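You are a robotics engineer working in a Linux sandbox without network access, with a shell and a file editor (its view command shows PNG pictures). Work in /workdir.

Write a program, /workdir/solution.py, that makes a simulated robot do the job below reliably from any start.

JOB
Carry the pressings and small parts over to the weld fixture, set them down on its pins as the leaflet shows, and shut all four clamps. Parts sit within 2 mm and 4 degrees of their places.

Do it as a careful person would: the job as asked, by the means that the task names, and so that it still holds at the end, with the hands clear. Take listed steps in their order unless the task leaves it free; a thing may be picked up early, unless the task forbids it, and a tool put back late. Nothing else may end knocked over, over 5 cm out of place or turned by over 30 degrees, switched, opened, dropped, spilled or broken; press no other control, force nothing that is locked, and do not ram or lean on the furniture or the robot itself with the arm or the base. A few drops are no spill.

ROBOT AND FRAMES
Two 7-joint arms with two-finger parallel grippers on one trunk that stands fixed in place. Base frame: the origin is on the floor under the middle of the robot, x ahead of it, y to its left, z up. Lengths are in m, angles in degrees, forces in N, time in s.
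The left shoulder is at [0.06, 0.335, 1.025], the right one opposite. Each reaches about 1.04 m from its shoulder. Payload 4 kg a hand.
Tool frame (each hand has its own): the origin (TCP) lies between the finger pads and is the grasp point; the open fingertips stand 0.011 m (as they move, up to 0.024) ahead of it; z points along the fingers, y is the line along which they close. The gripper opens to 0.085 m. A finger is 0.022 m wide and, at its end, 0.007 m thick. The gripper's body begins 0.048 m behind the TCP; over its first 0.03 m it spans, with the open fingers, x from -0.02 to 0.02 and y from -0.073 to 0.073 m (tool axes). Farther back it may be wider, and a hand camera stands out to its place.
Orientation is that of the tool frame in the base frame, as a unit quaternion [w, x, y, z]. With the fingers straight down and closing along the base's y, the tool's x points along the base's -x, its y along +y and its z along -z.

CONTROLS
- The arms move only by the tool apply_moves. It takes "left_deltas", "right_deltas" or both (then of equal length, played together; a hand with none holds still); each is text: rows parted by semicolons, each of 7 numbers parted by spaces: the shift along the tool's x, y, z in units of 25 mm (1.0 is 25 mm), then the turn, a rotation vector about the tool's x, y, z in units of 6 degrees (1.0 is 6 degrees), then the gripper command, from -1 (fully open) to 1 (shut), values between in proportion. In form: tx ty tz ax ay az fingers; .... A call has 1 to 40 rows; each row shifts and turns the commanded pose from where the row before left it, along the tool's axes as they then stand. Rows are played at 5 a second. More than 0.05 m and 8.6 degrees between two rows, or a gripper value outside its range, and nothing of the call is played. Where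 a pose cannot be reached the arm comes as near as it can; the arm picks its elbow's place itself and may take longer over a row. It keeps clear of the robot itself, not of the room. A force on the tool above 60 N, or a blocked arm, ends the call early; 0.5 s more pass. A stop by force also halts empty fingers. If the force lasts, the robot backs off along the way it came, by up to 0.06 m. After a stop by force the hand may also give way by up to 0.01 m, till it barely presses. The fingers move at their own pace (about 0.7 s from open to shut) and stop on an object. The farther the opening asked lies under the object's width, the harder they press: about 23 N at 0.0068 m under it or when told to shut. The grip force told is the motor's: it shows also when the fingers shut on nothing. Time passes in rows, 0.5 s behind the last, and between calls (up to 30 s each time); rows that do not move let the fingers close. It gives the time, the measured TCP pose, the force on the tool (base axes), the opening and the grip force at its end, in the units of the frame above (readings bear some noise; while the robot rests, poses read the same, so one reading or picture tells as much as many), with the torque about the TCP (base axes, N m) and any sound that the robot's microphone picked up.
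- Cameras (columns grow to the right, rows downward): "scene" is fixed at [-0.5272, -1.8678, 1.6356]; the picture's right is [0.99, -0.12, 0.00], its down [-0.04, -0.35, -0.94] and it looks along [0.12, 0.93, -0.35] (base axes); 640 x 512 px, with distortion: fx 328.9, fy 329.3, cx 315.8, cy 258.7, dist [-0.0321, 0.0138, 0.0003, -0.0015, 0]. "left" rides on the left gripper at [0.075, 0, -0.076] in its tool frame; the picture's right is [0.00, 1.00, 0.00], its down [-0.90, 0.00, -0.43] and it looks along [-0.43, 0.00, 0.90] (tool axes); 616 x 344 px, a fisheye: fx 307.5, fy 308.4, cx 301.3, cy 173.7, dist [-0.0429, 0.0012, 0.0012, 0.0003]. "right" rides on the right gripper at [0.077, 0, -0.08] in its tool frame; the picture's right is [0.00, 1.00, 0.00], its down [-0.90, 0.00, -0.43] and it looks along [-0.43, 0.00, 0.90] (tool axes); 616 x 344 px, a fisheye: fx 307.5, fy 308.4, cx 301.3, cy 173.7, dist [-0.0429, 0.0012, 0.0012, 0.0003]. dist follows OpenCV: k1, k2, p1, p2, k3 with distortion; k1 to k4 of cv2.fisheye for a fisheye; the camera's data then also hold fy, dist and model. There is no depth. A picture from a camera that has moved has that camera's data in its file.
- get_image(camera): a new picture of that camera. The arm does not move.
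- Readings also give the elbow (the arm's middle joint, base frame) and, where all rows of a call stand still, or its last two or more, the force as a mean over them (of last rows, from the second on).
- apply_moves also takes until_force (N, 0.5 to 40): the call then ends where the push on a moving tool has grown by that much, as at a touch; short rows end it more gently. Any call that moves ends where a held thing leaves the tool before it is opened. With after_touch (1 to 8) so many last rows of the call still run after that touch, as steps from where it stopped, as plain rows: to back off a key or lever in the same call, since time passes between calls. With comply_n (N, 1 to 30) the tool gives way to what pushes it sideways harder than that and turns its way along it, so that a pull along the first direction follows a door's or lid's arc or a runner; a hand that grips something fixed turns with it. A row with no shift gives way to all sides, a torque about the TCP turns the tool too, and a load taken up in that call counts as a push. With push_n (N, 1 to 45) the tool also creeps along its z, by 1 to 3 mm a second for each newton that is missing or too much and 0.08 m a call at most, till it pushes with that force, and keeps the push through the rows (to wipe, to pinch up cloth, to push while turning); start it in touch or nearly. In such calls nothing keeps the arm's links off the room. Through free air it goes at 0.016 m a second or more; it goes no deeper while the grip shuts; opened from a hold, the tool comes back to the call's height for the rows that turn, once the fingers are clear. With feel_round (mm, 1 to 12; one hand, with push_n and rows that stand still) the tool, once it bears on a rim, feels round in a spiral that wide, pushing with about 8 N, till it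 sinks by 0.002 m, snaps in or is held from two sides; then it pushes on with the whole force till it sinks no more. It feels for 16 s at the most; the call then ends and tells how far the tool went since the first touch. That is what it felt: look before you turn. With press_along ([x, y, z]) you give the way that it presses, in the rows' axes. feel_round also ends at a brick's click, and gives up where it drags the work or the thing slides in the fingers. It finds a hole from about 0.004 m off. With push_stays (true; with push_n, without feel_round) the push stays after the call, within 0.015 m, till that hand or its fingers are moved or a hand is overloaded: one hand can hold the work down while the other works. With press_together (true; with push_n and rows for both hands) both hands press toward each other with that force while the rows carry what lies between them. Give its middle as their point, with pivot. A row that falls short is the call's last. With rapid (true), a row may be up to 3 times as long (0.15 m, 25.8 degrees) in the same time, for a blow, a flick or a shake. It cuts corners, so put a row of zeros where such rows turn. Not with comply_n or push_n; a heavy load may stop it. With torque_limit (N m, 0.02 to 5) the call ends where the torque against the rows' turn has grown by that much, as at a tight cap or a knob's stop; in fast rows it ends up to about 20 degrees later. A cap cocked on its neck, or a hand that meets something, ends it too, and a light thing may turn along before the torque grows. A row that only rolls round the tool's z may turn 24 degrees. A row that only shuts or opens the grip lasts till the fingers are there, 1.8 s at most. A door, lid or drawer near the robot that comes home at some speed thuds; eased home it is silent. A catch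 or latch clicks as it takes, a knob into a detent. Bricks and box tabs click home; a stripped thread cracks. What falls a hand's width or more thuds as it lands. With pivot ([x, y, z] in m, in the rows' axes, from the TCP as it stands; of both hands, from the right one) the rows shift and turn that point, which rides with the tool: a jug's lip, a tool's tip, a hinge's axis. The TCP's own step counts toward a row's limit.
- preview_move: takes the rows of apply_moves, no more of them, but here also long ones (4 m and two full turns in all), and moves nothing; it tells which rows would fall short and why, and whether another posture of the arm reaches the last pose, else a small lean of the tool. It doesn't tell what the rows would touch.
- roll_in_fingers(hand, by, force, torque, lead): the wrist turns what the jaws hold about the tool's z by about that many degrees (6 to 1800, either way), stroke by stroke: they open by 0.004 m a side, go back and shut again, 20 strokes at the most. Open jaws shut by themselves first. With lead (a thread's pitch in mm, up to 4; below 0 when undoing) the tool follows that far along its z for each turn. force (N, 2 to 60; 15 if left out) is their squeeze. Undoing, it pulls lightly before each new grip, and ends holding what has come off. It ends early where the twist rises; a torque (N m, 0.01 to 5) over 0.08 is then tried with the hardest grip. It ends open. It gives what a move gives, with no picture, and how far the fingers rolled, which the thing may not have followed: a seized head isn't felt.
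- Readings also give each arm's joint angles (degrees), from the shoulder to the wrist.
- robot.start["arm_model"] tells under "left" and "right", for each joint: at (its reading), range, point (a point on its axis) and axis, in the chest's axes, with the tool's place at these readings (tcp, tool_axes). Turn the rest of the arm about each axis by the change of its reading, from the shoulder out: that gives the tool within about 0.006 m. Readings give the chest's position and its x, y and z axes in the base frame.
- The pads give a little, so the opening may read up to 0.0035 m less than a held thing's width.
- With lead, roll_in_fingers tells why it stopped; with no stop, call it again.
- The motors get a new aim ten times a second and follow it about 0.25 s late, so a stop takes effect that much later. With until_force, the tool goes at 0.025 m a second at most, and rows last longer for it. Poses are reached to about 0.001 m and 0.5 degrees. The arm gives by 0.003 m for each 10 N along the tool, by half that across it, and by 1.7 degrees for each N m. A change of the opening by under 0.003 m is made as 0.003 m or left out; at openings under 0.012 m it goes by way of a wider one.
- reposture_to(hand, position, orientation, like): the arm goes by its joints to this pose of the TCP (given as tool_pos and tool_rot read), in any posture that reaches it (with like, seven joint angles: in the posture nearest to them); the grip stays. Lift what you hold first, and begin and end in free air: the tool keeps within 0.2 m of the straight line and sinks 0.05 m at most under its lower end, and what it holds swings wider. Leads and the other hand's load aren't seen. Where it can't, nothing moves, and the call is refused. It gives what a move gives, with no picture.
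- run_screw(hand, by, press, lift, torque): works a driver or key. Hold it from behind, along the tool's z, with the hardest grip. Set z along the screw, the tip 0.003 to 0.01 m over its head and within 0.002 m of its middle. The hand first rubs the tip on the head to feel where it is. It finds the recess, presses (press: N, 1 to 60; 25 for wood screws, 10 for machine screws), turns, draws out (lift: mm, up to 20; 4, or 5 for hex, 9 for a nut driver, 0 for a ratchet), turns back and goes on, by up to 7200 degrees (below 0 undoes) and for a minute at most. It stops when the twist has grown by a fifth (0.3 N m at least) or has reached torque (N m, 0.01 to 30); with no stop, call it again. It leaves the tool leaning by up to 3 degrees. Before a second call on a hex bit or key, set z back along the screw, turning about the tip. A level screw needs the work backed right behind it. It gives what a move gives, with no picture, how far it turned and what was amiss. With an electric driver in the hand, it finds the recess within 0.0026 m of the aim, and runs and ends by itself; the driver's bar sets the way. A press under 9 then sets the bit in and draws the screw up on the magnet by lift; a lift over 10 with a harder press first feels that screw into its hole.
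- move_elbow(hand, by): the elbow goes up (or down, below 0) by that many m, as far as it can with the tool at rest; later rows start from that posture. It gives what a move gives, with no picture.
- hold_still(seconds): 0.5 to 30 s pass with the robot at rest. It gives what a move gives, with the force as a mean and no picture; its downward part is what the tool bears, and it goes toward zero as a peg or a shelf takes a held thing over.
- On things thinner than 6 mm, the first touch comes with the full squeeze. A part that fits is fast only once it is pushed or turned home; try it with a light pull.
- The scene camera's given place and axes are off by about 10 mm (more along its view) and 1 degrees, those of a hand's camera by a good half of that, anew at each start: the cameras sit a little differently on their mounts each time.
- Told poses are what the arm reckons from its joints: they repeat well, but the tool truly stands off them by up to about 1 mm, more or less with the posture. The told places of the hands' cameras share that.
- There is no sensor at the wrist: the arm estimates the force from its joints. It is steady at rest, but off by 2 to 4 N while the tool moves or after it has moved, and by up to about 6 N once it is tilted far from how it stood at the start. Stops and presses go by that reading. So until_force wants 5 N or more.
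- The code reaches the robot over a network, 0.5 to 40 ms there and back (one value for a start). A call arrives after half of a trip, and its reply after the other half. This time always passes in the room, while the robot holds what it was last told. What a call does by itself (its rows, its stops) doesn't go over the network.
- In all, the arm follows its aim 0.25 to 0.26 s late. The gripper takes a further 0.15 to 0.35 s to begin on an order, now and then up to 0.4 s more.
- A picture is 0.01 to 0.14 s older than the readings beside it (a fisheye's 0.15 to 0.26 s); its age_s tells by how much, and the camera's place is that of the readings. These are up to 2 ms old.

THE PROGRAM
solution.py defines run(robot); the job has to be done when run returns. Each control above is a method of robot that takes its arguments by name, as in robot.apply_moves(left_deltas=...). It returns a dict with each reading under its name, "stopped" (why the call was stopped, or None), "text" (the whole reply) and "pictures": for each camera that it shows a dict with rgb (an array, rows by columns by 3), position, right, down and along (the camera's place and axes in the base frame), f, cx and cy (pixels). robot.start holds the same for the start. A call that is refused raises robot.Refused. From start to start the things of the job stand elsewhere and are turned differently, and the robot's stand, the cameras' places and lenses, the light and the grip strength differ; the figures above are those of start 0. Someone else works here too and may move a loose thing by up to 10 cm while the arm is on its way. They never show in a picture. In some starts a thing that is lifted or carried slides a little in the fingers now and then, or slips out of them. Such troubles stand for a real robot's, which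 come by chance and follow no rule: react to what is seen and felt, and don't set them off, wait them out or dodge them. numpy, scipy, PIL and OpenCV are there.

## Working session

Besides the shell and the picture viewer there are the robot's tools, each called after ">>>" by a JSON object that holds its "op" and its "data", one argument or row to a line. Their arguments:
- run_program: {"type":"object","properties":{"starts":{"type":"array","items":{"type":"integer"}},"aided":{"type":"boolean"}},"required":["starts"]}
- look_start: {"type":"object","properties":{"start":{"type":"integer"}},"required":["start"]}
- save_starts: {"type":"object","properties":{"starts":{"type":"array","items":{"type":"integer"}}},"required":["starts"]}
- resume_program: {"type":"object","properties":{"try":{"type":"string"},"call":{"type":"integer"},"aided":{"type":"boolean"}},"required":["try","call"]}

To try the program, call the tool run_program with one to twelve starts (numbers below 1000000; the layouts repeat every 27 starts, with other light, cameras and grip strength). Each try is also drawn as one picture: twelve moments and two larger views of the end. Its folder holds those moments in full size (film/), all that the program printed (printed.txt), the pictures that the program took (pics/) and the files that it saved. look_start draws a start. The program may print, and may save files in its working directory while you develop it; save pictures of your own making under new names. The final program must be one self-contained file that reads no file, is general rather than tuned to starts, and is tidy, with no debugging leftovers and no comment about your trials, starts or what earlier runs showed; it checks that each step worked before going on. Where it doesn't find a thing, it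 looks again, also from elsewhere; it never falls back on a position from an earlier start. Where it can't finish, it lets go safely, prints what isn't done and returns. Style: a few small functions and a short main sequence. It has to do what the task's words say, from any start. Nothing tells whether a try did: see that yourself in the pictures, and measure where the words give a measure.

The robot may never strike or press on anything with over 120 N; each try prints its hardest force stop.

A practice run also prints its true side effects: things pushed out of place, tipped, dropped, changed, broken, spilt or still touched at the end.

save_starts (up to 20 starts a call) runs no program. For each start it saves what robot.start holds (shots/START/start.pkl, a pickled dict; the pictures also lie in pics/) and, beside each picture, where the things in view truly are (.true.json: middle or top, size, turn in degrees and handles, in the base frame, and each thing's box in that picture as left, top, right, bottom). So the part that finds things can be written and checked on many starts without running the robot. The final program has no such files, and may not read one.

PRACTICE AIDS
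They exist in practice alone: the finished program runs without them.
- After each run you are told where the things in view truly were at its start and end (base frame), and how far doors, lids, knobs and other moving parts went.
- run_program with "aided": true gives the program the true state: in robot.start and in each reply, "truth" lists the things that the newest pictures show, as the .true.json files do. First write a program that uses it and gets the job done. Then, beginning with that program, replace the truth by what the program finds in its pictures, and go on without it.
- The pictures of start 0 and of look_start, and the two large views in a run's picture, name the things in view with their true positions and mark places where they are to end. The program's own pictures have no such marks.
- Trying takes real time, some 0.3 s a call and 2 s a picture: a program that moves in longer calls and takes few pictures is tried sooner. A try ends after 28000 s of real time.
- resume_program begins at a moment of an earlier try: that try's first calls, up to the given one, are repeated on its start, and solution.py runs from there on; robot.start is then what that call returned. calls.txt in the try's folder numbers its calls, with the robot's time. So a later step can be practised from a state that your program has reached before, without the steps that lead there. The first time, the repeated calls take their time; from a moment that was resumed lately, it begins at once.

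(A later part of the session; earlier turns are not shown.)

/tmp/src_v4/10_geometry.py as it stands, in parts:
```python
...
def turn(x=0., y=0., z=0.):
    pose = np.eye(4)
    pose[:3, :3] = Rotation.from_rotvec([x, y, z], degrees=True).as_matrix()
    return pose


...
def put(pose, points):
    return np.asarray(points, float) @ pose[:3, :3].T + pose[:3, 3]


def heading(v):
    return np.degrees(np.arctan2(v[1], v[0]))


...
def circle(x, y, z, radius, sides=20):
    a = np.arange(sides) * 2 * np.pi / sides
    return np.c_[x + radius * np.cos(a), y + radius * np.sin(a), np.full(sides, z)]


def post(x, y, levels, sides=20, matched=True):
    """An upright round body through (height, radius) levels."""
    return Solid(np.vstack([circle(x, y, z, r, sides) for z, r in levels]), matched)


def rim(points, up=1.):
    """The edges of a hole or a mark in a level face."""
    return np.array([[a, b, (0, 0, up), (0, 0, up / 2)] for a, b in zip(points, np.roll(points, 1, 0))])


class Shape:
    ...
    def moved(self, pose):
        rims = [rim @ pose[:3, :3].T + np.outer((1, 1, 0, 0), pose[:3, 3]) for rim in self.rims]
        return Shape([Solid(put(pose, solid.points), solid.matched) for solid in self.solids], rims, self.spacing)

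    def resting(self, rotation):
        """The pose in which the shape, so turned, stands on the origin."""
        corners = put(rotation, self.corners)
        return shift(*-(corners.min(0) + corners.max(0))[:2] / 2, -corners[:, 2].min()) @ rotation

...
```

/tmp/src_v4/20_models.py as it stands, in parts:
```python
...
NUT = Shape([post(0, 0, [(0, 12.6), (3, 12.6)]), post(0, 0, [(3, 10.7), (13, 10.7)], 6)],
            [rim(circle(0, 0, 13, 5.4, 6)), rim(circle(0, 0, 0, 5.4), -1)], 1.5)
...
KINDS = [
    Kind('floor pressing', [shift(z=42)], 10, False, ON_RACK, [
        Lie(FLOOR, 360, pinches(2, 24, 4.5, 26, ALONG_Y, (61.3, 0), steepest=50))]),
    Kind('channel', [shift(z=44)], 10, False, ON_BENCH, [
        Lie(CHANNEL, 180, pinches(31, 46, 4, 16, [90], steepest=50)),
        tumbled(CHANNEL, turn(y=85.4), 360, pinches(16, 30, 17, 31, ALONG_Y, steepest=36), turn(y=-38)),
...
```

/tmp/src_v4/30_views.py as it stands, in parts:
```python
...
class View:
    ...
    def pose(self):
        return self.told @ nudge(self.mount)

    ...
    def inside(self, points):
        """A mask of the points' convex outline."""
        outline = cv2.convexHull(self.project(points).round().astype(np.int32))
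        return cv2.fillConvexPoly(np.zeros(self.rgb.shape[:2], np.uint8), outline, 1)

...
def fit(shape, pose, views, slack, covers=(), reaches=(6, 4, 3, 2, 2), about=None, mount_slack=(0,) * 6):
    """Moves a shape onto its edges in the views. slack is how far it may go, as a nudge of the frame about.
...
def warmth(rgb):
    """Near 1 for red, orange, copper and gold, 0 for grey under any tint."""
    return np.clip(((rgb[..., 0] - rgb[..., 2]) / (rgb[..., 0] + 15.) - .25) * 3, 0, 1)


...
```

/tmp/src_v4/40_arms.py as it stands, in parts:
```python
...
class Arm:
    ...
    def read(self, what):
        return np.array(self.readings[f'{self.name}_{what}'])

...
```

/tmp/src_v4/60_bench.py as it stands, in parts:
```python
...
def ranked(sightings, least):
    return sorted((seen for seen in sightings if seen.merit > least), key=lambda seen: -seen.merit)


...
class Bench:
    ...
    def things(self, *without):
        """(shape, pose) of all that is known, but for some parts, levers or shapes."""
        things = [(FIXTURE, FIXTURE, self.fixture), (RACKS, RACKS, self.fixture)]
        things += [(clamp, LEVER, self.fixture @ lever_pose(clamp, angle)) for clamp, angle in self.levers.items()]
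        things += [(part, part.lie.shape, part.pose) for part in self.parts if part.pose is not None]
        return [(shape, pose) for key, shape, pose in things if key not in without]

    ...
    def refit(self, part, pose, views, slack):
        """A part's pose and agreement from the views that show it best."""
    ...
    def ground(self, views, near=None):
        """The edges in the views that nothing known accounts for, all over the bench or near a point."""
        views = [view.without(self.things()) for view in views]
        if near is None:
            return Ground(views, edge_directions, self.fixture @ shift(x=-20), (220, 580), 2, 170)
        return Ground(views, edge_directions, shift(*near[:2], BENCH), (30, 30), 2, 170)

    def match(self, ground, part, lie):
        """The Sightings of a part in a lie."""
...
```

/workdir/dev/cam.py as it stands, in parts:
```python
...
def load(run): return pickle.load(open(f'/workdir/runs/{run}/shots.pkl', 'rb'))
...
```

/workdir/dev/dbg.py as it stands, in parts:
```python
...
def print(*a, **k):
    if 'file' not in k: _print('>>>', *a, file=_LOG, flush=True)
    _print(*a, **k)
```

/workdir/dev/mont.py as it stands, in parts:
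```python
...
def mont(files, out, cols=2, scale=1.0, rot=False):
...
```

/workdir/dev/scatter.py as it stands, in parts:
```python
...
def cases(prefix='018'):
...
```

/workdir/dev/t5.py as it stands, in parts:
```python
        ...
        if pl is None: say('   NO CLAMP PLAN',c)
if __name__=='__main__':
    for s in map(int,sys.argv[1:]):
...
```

>>> {"op": "run_program", "data": {
  "starts": [1,5],
  "aided": true
}}

```text
start 1: the program ran to its end; ended at 264 s after 140 calls; force stops 0; side effects: none; picture: runs/021_start1/film.png
truly, at the start (base frame, m): black floor pressing middle [0.715, 0.42, 0.777], turned 0.0 degrees; silver reinforcement channel middle [0.749, -0.452, 0.748], turned 152.0 degrees; black cross member middle [0.715, -0.355, 0.779], turned 0.0 degrees; gold crush tube middle [0.529, 0.136, 0.753], turned 88.0 degrees; silver seat bracket middle [0.675, 0.523, 0.751], turned 67.0 degrees; coppered weld nut middle [0.57, -0.06, 0.747], turned 140.0 degrees; gold crush tube middle [0.739, 0.26, 0.753], turned 89.0 degrees; silver seat bracket middle [0.812, -0.228, 0.751], turned 76.0 degrees; coppered weld nut middle [0.697, -0.3, 0.747], turned -21.0 degrees; right front clamp lever middle [0.6, -0.078, 0.805], turned to 95.0 degrees (shut 0.0, open 95.0); left front clamp lever middle [0.6, 0.138, 0.805], turned to 95.0 degrees (shut 0.0, open 95.0); right end clamp lever middle [0.715, -0.173, 0.835], turned to 95.0 degrees (shut 0.0, open 95.0); left end clamp lever middle [0.715, 0.233, 0.835], turned to 95.0 degrees (shut 0.0, open 95.0)
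truly, at the end (base frame, m): black floor pressing middle [0.715, 0.42, 0.777], turned 0.0 degrees; silver reinforcement channel middle [0.749, -0.452, 0.748], turned 152.0 degrees; black cross member middle [0.715, -0.355, 0.779], turned 0.0 degrees; gold crush tube middle [0.529, 0.136, 0.753], turned 88.0 degrees; silver seat bracket middle [0.675, 0.523, 0.751], turned 67.0 degrees; coppered weld nut middle [0.57, -0.06, 0.747], turned 140.0 degrees; gold crush tube middle [0.739, 0.26, 0.753], turned 89.0 degrees; silver seat bracket middle [0.812, -0.228, 0.751], turned 76.0 degrees; coppered weld nut middle [0.697, -0.3, 0.747], turned -21.0 degrees
truly, parts that move: right front clamp lever turns from 0 (shut) to 95 (open) degrees: 95 at the start, 95 to 95 on the way, 95 at the end; left front clamp lever turns from 0 (shut) to 95 (open) degrees: 95 at the start, 95 to 95 on the way, 95 at the end; right end clamp lever turns from 0 (shut) to 95 (open) degrees: 95 at the start, 95 to 95 on the way, 95 at the end; left end clamp lever turns from 0 (shut) to 95 (open) degrees: 95 at the start, 95 to 95 on the way, 95 at the end

start 5: the program ran to its end; ended at 841 s after 544 calls; force stops 0; side effects: none; picture: runs/021_start5/film.png
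truly, at the start (base frame, m): black floor pressing middle [0.715, 0.37, 0.777], turned 0.0 degrees; silver reinforcement channel middle [0.55, -0.366, 0.748], turned -91.0 degrees; black cross member middle [0.715, -0.405, 0.779], turned 0.0 degrees; gold crush tube middle [0.578, -0.115, 0.753], turned 15.0 degrees; silver seat bracket middle [0.566, 0.225, 0.751], turned 164.0 degrees; coppered weld nut middle [0.539, 0.023, 0.747], turned 142.0 degrees; gold crush tube middle [0.513, 0.297, 0.753], turned 21.0 degrees; silver seat bracket middle [0.741, -0.304, 0.751], turned -150.0 degrees; coppered weld nut middle [0.63, -0.254, 0.747], turned 149.0 degrees; left front clamp lever middle [0.6, 0.088, 0.805], turned to 95.0 degrees (shut 0.0, open 95.0); left end clamp lever middle [0.715, 0.183, 0.835], turned to 95.0 degrees (shut 0.0, open 95.0); right front clamp lever middle [0.6, -0.128, 0.805], turned to 95.0 degrees (shut 0.0, open 95.0); right end clamp lever middle [0.715, -0.223, 0.835], turned to 95.0 degrees (shut 0.0, open 95.0)
truly, at the end (base frame, m): black floor pressing middle [0.721, 0.372, 0.777], turned 0.0 degrees; silver reinforcement channel middle [0.55, -0.366, 0.748], turned -91.0 degrees; black cross member middle [0.715, -0.405, 0.779], turned 0.0 degrees; gold crush tube middle [0.578, -0.115, 0.753], turned 15.0 degrees; silver seat bracket middle [0.663, 0.269, 0.751], turned -14.0 degrees; coppered weld nut middle [0.595, 0.164, 0.746], turned -151.0 degrees; gold crush tube middle [0.579, 0.202, 0.749], turned -130.0 degrees; silver seat bracket middle [0.662, -0.259, 0.751], turned -49.0 degrees; coppered weld nut middle [0.648, -0.236, 0.747], turned 78.0 degrees
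truly, parts that move: left front clamp lever turns from 0 (shut) to 95 (open) degrees: 95 at the start, 95 to 95 on the way, 95 at the end; left end clamp lever turns from 0 (shut) to 95 (open) degrees: 95 at the start, 95 to 95 on the way, 95 at the end; right front clamp lever turns from 0 (shut) to 95 (open) degrees: 95 at the start, 95 to 95 on the way, 95 at the end; right end clamp lever turns from 0 (shut) to 95 (open) degrees: 95 at the start, 95 to 95 on the way, 95 at the end
```

```bash
cd /workdir; grep CASE runs/021_start5/trace.txt | cut -c1-420; grep -c . runs/021_start1/trace.txt; grep -v 'move\|fit' runs/021_start1/trace.txt | tail -20 | cut -c1-200
```

```text
[170.3  289] CASE {'name': 'weld nut', 'x': {'name': 'coppered weld nut', 'centre': [0.68, 0.266, 0.751], 'size': [0.026, 0.025, 0.013], 'yaw': 105.0, 'tilt': 109, 'foot_top_z': [0.733, 0.77]}, 'P': array([680.43, 265.19, 745.  ]), 'ns': {('old', -45): (19, 290), ('old', 0): (20, 290), ('old', 45): (21, 290), (55, 50): (22, 200), (25, 0): (23, 180), (0, 0): (24, 180), (55, -50): (25, 200)}}
[250.0  406] CASE {'name': 'weld nut', 'x': {'name': 'coppered weld nut', 'centre': [0.656, -0.263, 0.751], 'size': [0.026, 0.025, 0.013], 'yaw': 104.0, 'tilt': 109, 'foot_top_z': [0.733, 0.77]}, 'P': array([ 652.66, -259.02,  745.  ]), 'ns': {('old', -45): (28, 290), ('old', 0): (29, 290), ('old', 45): (30, 290), (55, 50): (31, 200), (25, 0): (32, 180), (0, 0): (33, 180), (55, -50): (34, 250)}}
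[324.7  515] CASE {'name': 'seat bracket', 'x': {'name': 'silver seat bracket', 'centre': [0.607, 0.204, 0.751], 'size': [0.04, 0.051, 0.022], 'yaw': -11.0, 'tilt': 180, 'foot_top_z': [0.74, 0.762]}, 'P': array([605.92, 206.35, 745.  ]), 'ns': {('old', -45): (37, 290), ('old', 0): (38, 290), ('old', 45): (39, 290), (55, 50): (40, 200), (25, 0): (41, 180), (0, 0): (42, 180), (55, -50): (43, 200)}}
[382.7  599] CASE {'name': 'weld nut', 'x': {'name': 'coppered weld nut', 'centre': [0.623, 0.203, 0.753], 'size': [0.026, 0.025, 0.013], 'yaw': 13.0, 'tilt': 106, 'foot_top_z': [0.74, 0.767]}, 'P': array([625.67, 204.72, 745.  ]), 'ns': {('old', -45): (45, 290), ('old', 0): (46, 290), ('old', 45): (47, 290), (55, 50): (48, 200), (25, 0): (49, 180), (0, 0): (50, 180), (55, -50): (51, 200)}}
[453.2  669] CASE {'name': 'weld nut', 'x': {'name': 'coppered weld nut', 'centre': [0.648, -0.237, 0.747], 'size': [0.026, 0.025, 0.013], 'yaw': 78.0, 'tilt': 0, 'foot_top_z': [0.74, 0.753]}, 'P': array([ 650.69, -238.39,  745.  ]), 'ns': {('old', -45): (53, 290), ('old', 0): (54, 290), ('old', 45): (55, 290), (55, 50): (56, 200), (25, 0): (57, 180), (0, 0): (58, 180), (55, -50): (59, 280)}}
[518.0  747] CASE {'name': 'seat bracket', 'x': {'name': 'silver seat bracket', 'centre': [0.662, -0.259, 0.751], 'size': [0.04, 0.051, 0.022], 'yaw': -49.0, 'tilt': 0, 'foot_top_z': [0.74, 0.762]}, 'P': array([ 663.48, -255.61,  745.  ]), 'ns': {('old', -45): (62, 290), ('old', 0): (63, 290), ('old', 45): (64, 290), (55, 50): (65, 200), (25, 0): (66, 180), (0, 0): (67, 180), (55, -50): (68, 280)}}
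[585.6  848] CASE {'name': 'seat bracket', 'x': {'name': 'silver seat bracket', 'centre': [0.663, 0.269, 0.751], 'size': [0.04, 0.051, 0.022], 'yaw': -14.0, 'tilt': 180, 'foot_top_z': [0.74, 0.762]}, 'P': array([666.53, 269.47, 745.  ]), 'ns': {('old', -45): (70, 290), ('old', 0): (71, 290), ('old', 45): (72, 290), (55, 50): (73, 200), (25, 0): (74, 180), (0, 0): (75, 180), (55, -50): (76, 200)}}
[647.6  952] CASE {'name': 'weld nut', 'x': {'name': 'coppered weld nut', 'centre': [0.577, 0.311, 0.752], 'size': [0.026, 0.025, 0.013], 'yaw': -49.0, 'tilt': 106, 'foot_top_z': [0.733, 0.77]}, 'P': array([577.03, 310.68, 745.  ]), 'ns': {('old', -45): (79, 290), ('old', 0): (80, 290), ('old', 45): (81, 290), (55, 50): (82, 200), (25, 0): (83, 180), (0, 0): (84, 180), (55, -50): (85, 200)}}
[754.1 1112] CASE {'name': 'crush tube', 'x': {'name': 'gold crush tube', 'centre': [0.579, 0.201, 0.749], 'size': [0.018, 0.017, 0.026], 'yaw': -130.0, 'tilt': 90, 'foot_top_z': [0.74, 0.757]}, 'P': array([576.4 , 198.83, 745.  ]), 'ns': {('old', -45): (89, 290), ('old', 0): (90, 290), ('old', 45): (91, 290), (55, 50): (92, 200), (25, 0): (93, 180), (0, 0): (94, 180), (55, -50): (95, 200)}}
[816.7 1204] CASE {'name': 'weld nut', 'x': {'name': 'coppered weld nut', 'centre': [0.595, 0.164, 0.746], 'size': [0.026, 0.025, 0.013], 'yaw': -151.0, 'tilt': 180, 'foot_top_z': [0.74, 0.753]}, 'P': array([595.5 , 168.89, 745.  ]), 'ns': {('old', -45): (97, 290), ('old', 0): (98, 290), ('old', 45): (99, 290), (55, 50): (100, 225), (25, 0): (101, 180), (0, 0): (102, 180), (55, -50): (103, 200)}}
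116
[179.5  304] look #22 left look_at<locate TRUE [-39.1 492.9  11.2] yaw 67.0 tilt 0; [  97.6 -258.1   11.2] yaw 76.0 tilt 0
[185.9  313]   reposture left park<use True [-53 -14  -6 119  -4  55   7]
[189.1  317]   reposture right unpark<use True [ 0 17  1 88 -1 64  1]
[190.8  322] look #23 right look_at<locate TRUE [-144.3  -90.     7.2] yaw 140.0 tilt 0; [ -17.4 -330.1    7.2] yaw -21.0 tilt 0
[195.3  332] look #24 right look_at<locate TRUE [-144.3  -90.     7.2] yaw 140.0 tilt 0; [ -17.4 -330.1    7.2] yaw -21.0 tilt 0
[204.6  345]   reposture right park<use True [ 10 -22  36 120  21  59 -23]
[207.6  347]   reposture left unpark<use True [-1 17  0 88  0 65  1]
[209.9  354] look #25 left look_at<locate TRUE [-39.1 492.9  11.2] yaw 67.0 tilt 0; [  97.6 -258.1   11.2] yaw 76.0 tilt 0
[216.4  361]   reposture left park<use True [-52 -14  -5 119  -4  55   6]
[218.9  363]   reposture right unpark<use True [ 0 17  1 88  0 65  1]
[220.7  368] look #26 right look_at<locate TRUE [-144.3  -90.     7.2] yaw 140.0 tilt 0; [ -17.4 -330.1    7.2] yaw -21.0 tilt 0
[224.5  377] look #27 right look_at<locate TRUE [-144.3  -90.     7.2] yaw 140.0 tilt 0; [ -17.4 -330.1    7.2] yaw -21.0 tilt 0
[233.7  389]   reposture right park<use True [ 10 -22  36 120  21  59 -24]
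[236.8  392]   reposture left unpark<use True [-1 17 -1 88  0 65  1]
[239.0  397] look #28 left look_at<locate TRUE [-185.3  106.    13.2] yaw 88.0 tilt 0; [ 24.8 229.9  13.2] yaw 89.0 tilt 0
[247.1  408]   reposture left park<use True [-52 -14  -5 119  -4  55   6]
[249.6  412]   reposture right unpark<use True [ 0 17  1 88  0 65  1]
[251.5  419] look #29 right look_at<locate TRUE [-144.3  -90.     7.2] yaw 140.0 tilt 0; [ -17.4 -330.1    7.2] yaw -21.0 tilt 0
[255.2  425] look #30 right look_at<locate TRUE [-144.3  -90.     7.2] yaw 140.0 tilt 0; [ -17.4 -330.1    7.2] yaw -21.0 tilt 0
[264.5  439]   reposture right park<use True [ 11 -22  37 120  21  59 -24]
```

```bash
cd /workdir; cat > dev/t20.py <<'EOF'
exec(open('/workdir/dev/lib.py').read())
run=sys.argv[1]; V=load_views(run); cases=pickle.load(open(f'/workdir/runs/{run}/cases.pkl','rb')); ims=[]
for k in eval(sys.argv[2]):
    c=cases[k]
    for key in [('old',-45),('old',0),('old',45),(55,50),(25,0),(0,0),(55,-50)]:
        ims.append(draw(V[c['ns'][key][0]],[],2,crop=(np.array(c['x']['centre'])*1000,50)) if key in c['ns'] else np.zeros((200,200,3),np.uint8))
mont(ims,'/tmp/m.png',7)
EOF
python3 dev/t20.py 021_start5 "[0,1,3,4,9,2,5]"
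```

```text
(no output)
```

View /tmp/m.png

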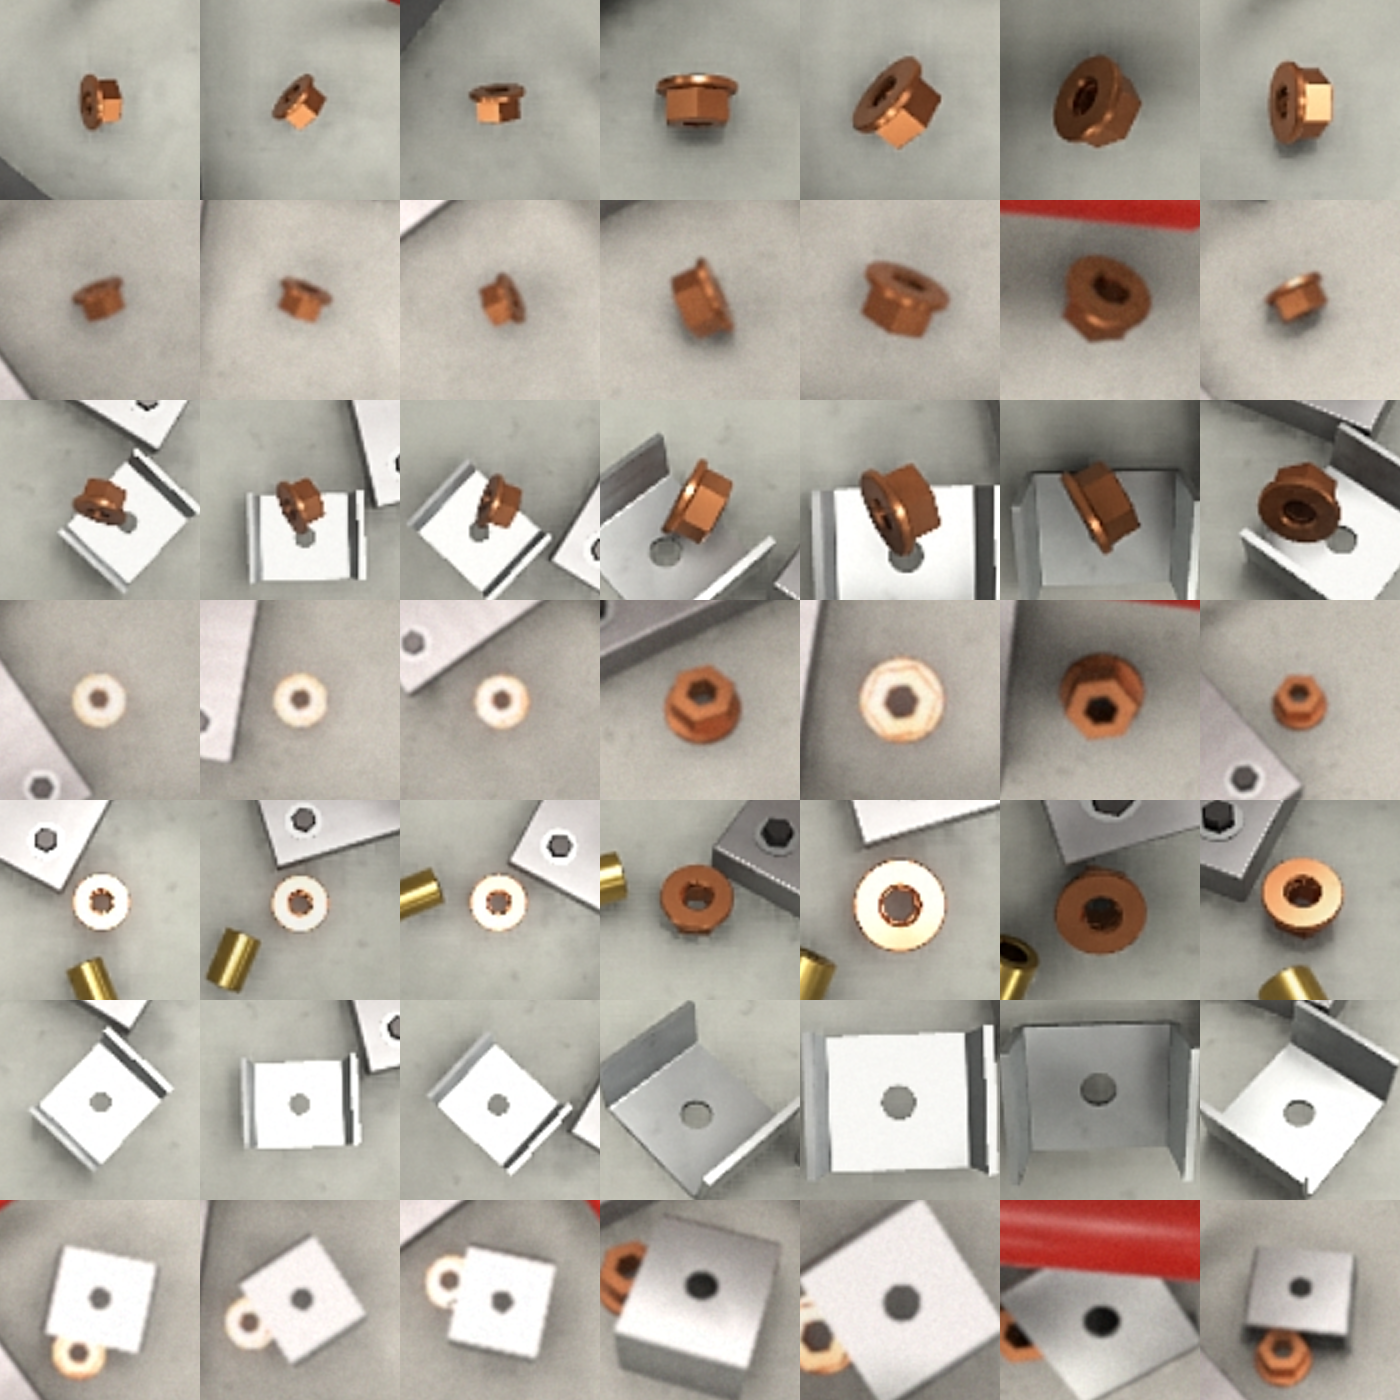

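```bash
cd /workdir; cat > dev/t21.py <<'EOF'
"""merits of all lies for sets of views of the tumbled parts"""
exec(open('/workdir/dev/lib.py').read())
SETS={'old':[('old',-45),('old',0),('old',45)],'new3':[(55,50),(0,0),(55,-50)],'new2':[(55,50),(55,-50)],'new4':[(55,50),(25,0),(0,0),(55,-50)]}
def true_lie(c):
    t=c['x'].get('tilt') or 0
    return {'weld nut':{0:0,180:1,108:2},'seat bracket':{0:0,180:1,90:2,100:3},'crush tube':{0:0,180:0,90:1}}[c['name']].get(min((0,180,108,90,100) ,key=lambda a:abs(a-t)+99*(a not in {'weld nut':(0,180,108),'seat bracket':(0,180,90,100),'crush tube':(0,180,90)}[c['name']])))
def each_case(runs):
    for run in runs:
        if not os.path.exists(f'/workdir/runs/{run}/cases.pkl'): continue
        V=load_views(run)
        for k,c in enumerate(pickle.load(open(f'/workdir/runs/{run}/cases.pkl','rb'))):
            b=bench_at(V[c['ns']['old',0][0]]); part=next(p for p in b.parts if p.kind.name==c['name'] and p.pose is None)
            yield run,k,c,V,b,part
if __name__=='__main__' and sys.argv[0].endswith('t21.py'):
  for run,k,c,V,b,part in each_case(sys.argv[2:]):
    line='%s %d %-12s t%3d L%d '%(run[-7:],k,c['name'],c['x'].get('tilt') or 0,true_lie(c))
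    for name in sys.argv[1].split(','):
        t0=time.time(); g=b.ground([V[c['ns'][key][0]] for key in SETS[name] if key in c['ns']],c['P']); ms=[]; es=[]
        for lie in part.kind.lies:
            r=ranked(b.match(g,part,lie),0); ms.append(r[0].merit if r else 0)
            es.append(np.linalg.norm(put(r[0].pose,lie.shape.corners).mean(0)[:2]-np.array(c['x']['centre'][:2])*1000) if r else 99)
        line+='| %s %s%s e%.0f '%(name,' '.join('%2.0f'%(100*m) for m in ms),' ' if np.argmax(ms)==true_lie(c) else '*',es[np.argmax(ms)])
    print(line,flush=True)
EOF
timeout 550 python3 dev/t21.py old,new3,new2,new4 021_start5
```

```text
_start5 0 weld nut     t109 L2 | old 41 43 48  e3 | new3 34 33 43  e3 | new2 32 31 42  e3 | new4 32 33 43  e3 
_start5 1 weld nut     t109 L2 | old 44 45 47  e4 | new3 38 34 44  e4 | new2 36 29 39  e4 | new4 37 36 43  e3 
_start5 2 seat bracket t180 L1 | old 61 68 58 38  e1 | new3 26 53 16 21  e0 | new2 28 54 18 29  e0 | new4 31 57 23 21  e1 
_start5 3 weld nut     t106 L2 | old 37 37 32* e2 | new3 31 29 34  e5 | new2 37 44 37* e3 | new4 33 33 35  e4 
_start5 4 weld nut     t  0 L0 | old 68 70 36* e0 | new3 69 43 34  e0 | new2 71 44 39  e0 | new4 71 48 30  e0 
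_start5 5 seat bracket t  0 L0 | old 73 44 45 35  e1 | new3 64 33 22 23  e1 | new2 67 38 29 29  e1 | new4 72 38 25 23  e1 
_start5 6 seat bracket t180 L1 | old 64 66 59 36  e2 | new3 27 48 18 21  e1 | new2 37 48 22 26  e1 | new4 28 53 27 21  e1 
_start5 7 weld nut     t106 L2 | old 44 36 52  e4 | new3 29 29 40  e6 | new2 33 35 41  e4 | new4 31 23 38  e5 
_start5 8 crush tube   t 90 L1 | old 36 49  e6 | new3  0 63  e1 | new2 20 64  e1 | new4  0 64  e1 
_start5 9 weld nut     t180 L1 | old 66 91 39  e2 | new3 50 76 32  e1 | new2 49 73 38  e1 | new4 50 75 33  e1 
```

```bash
cd /workdir; cat > dev/t22.py <<'EOF'
exec(open('/workdir/dev/t21.py').read().split("if __name__")[0])
ims=[]; want=eval(sys.argv[2])
for run,k,c,V,b,part in each_case([sys.argv[1]]):
    if k not in want: continue
    W=[V[c['ns'][key][0]] for key in SETS['new3'] if key in c['ns']]; g=b.ground(W,c['P']); lie=part.kind.lies[true_lie(c)]
    r=ranked(b.match(g,part,lie),0); pose=r[0].pose
    print(k,'%.2f'%r[0].merit,b.refit(part,pose,g.views,(5,5,0,0,0,5))[1],[fit(lie.shape,pose,[v],(1,1,0,0,0,0),b.things(part),(3,2))[1] for v in g.views],pose[:3,3],heading(pose[:3,0]),c['x'])
    for v in W:
        ims.append(draw(v,[],6,crop=(pose[:3,3]+(0,0,10),int(sys.argv[3]))))
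        ims.append(draw(v,[(lie.shape,pose)],6,crop=(pose[:3,3]+(0,0,10),int(sys.argv[3]))))
mont(ims,'/tmp/m.png',6)
EOF
python3 dev/t22.py 021_start5 "[0,1,3,7]" 28
```

```text
0 0.43 0.4979471947410736 [0.506120904713854, 0.5298164075266152, 0.4703662935393904] [679.24 266.86 740.  ] -47.68524968243297 {'name': 'coppered weld nut', 'centre': [0.68, 0.266, 0.751], 'size': [0.026, 0.025, 0.013], 'yaw': 105.0, 'tilt': 109, 'foot_top_z': [0.733, 0.77]}
1 0.44 0.463204776666296 [0.3434694348767712, 0.5326150003496876, 0.49736231626920757] [ 656.54 -263.92  740.  ] -104.43380273722386 {'name': 'coppered weld nut', 'centre': [0.656, -0.263, 0.751], 'size': [0.026, 0.025, 0.013], 'yaw': 104.0, 'tilt': 109, 'foot_top_z': [0.733, 0.77]}
3 0.34 0.47997316789680455 [0.44422373923816083, 0.32286459797897105, 0.22672167462259596] [624.6  205.65 740.  ] 14.491673127705146 {'name': 'coppered weld nut', 'centre': [0.623, 0.203, 0.753], 'size': [0.026, 0.025, 0.013], 'yaw': 13.0, 'tilt': 106, 'foot_top_z': [0.74, 0.767]}
7 0.40 0.4843559595361027 [0.5103538164165682, 0.5651640855714761, 0.34533298574207877] [573.89 310.66 740.  ] 117.75881855242628 {'name': 'coppered weld nut', 'centre': [0.577, 0.311, 0.752], 'size': [0.026, 0.025, 0.013], 'yaw': -49.0, 'tilt': 106, 'foot_top_z': [0.733, 0.77]}
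```

View /tmp/m.png

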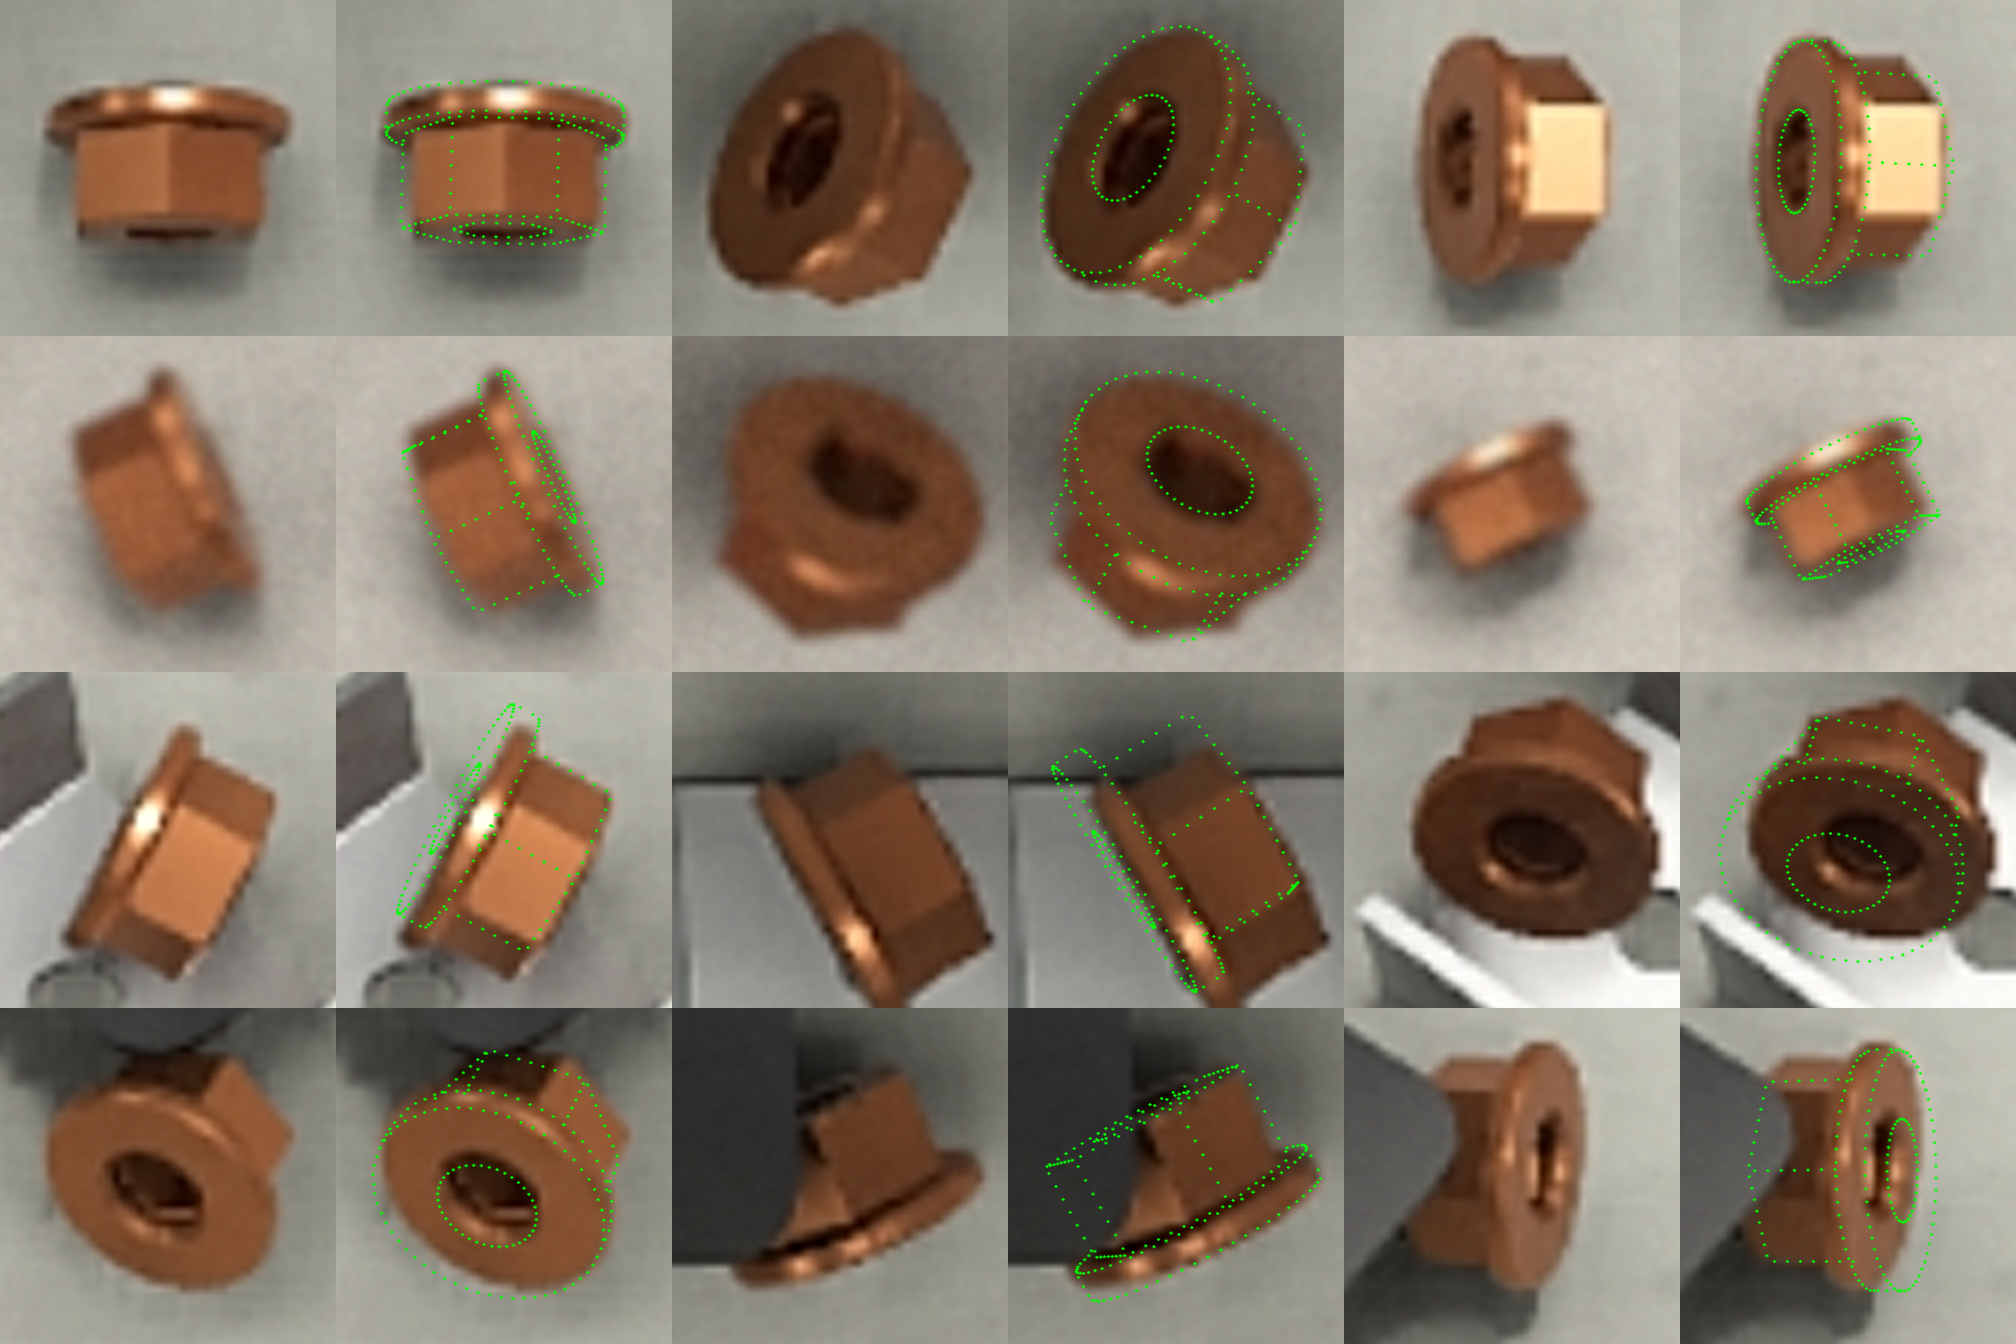

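```bash
cd /workdir; cat > dev/t23.py <<'EOF'
exec(open('/workdir/dev/t21.py').read().split("if __name__")[0])
def iou(b,part,pose,v):
    shape=part.lie.shape; M=np.max([v.inside(put(pose,s.points)) for s in shape.solids],0)
    R=cv2.dilate(M,np.ones((13,13),np.uint8))&v.clear; W=warmth(v.smooth)>.3
    return (W&(M&R>0)).sum()/max(1,((W|(M>0))&(R>0)).sum())
nut=KINDS[-1]; L=nut.lies[2]
FL=post(0,0,[(0,11.6),(.6,12.4),(1.5,12.7),(2.4,12.4),(3,11.6)])
FL2=post(0,0,[(0,11.4),(1.5,12.7),(3,11.4)])
def var(solids,rims,roll=0): 
    s=Shape(solids,rims,1.5); return L._replace(shape=s.moved(s.resting(turn(x=108)@turn(z=roll))))
holes=lambda r:[rim(circle(0,0,13,r)),rim(circle(0,0,0,r),-1)]
VAR={'now':L,'roll30':var(NUT.solids,NUT.rims,30),'round':var([NUT.solids[0],post(0,0,[(3,10.2),(13,10.2)])],holes(4.8)),
 'round+fl':var([FL,post(0,0,[(3,10.2),(13,10.2)])],holes(4.8)),'hex+fl':var([FL,NUT.solids[1]],holes(4.8)),'hex30+fl':var([FL,NUT.solids[1]],holes(4.8),30),
 'round+fl2':var([FL2,post(0,0,[(3,10.2),(13,10.2)])],holes(4.8))}
for run,k,c,V,b,part in each_case(sys.argv[1:]):
    if c['name']!='weld nut': continue
    g=b.ground([V[c['ns'][key][0]] for key in SETS['new3'] if key in c['ns']],c['P']); line='%d L%d '%(k,true_lie(c))
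    for name,lie in [('0',nut.lies[0]),('1',nut.lies[1]),*VAR.items()]:
        r=ranked(b.match(g,part,lie),0)
        if not r: line+='| %s - '%name; continue
        a=b.refit(part,r[0].pose,g.views,(1,1,0,0,0,1))[1]
        line+='| %s %2.0f a%2.0f i%2.0f '%(name,100*r[0].merit,100*a,100*np.mean([iou(b,part,r[0].pose,v) for v in g.views]))
    print(line,flush=True)
EOF
timeout 550 python3 dev/t23.py 021_start5
```

```text
0 L2 | 0 34 a21 i57 | 1 33 a27 i68 | now 43 a51 i80 | roll30 55 a72 i81 | round 53 a58 i80 | round+fl 54 a64 i82 | hex+fl 38 a43 i81 | hex30+fl 52 a67 i83 | round+fl2 48 a53 i84 
1 L2 | 0 38 a24 i57 | 1 34 a25 i65 | now 44 a46 i80 | roll30 52 a61 i80 | round 55 a55 i79 | round+fl 53 a54 i81 | hex+fl 40 a45 i81 | hex30+fl 49 a58 i81 | round+fl2 50 a49 i83 
3 L2 | 0 31 a26 i38 | 1 29 a26 i51 | now 34 a31 i59 | roll30 18 a14 i 0 | round 61 a72 i74 | round+fl 60 a72 i78 | hex+fl 37 a39 i63 | hex30+fl 21 a20 i 8 | round+fl2 14 a18 i 0 
4 L0 | 0 69 a66 i88 | 1 43 a27 i68 | now 34 a29 i63 | roll30 27 a21 i60 | round 31 a24 i64 | round+fl 41 a37 i62 | hex+fl 37 a33 i64 | hex30+fl 31 a27 i61 | round+fl2 32 a29 i63 
7 L2 | 0 29 a24 i53 | 1 29 a29 i63 | now 40 a48 i73 | roll30 45 a60 i76 | round 49 a54 i75 | round+fl 49 a63 i78 | hex+fl 39 a48 i75 | hex30+fl 44 a55 i78 | round+fl2 48 a55 i77 
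9 L1 | 0 50 a32 i62 | 1 76 a77 i81 | now 32 a26 i53 | roll30 29 a22 i61 | round 34 a22 i60 | round+fl 35 a24 i61 | hex+fl 34 a29 i54 | hex30+fl 29 a19 i59 | round+fl2 31 a20 i64 
```

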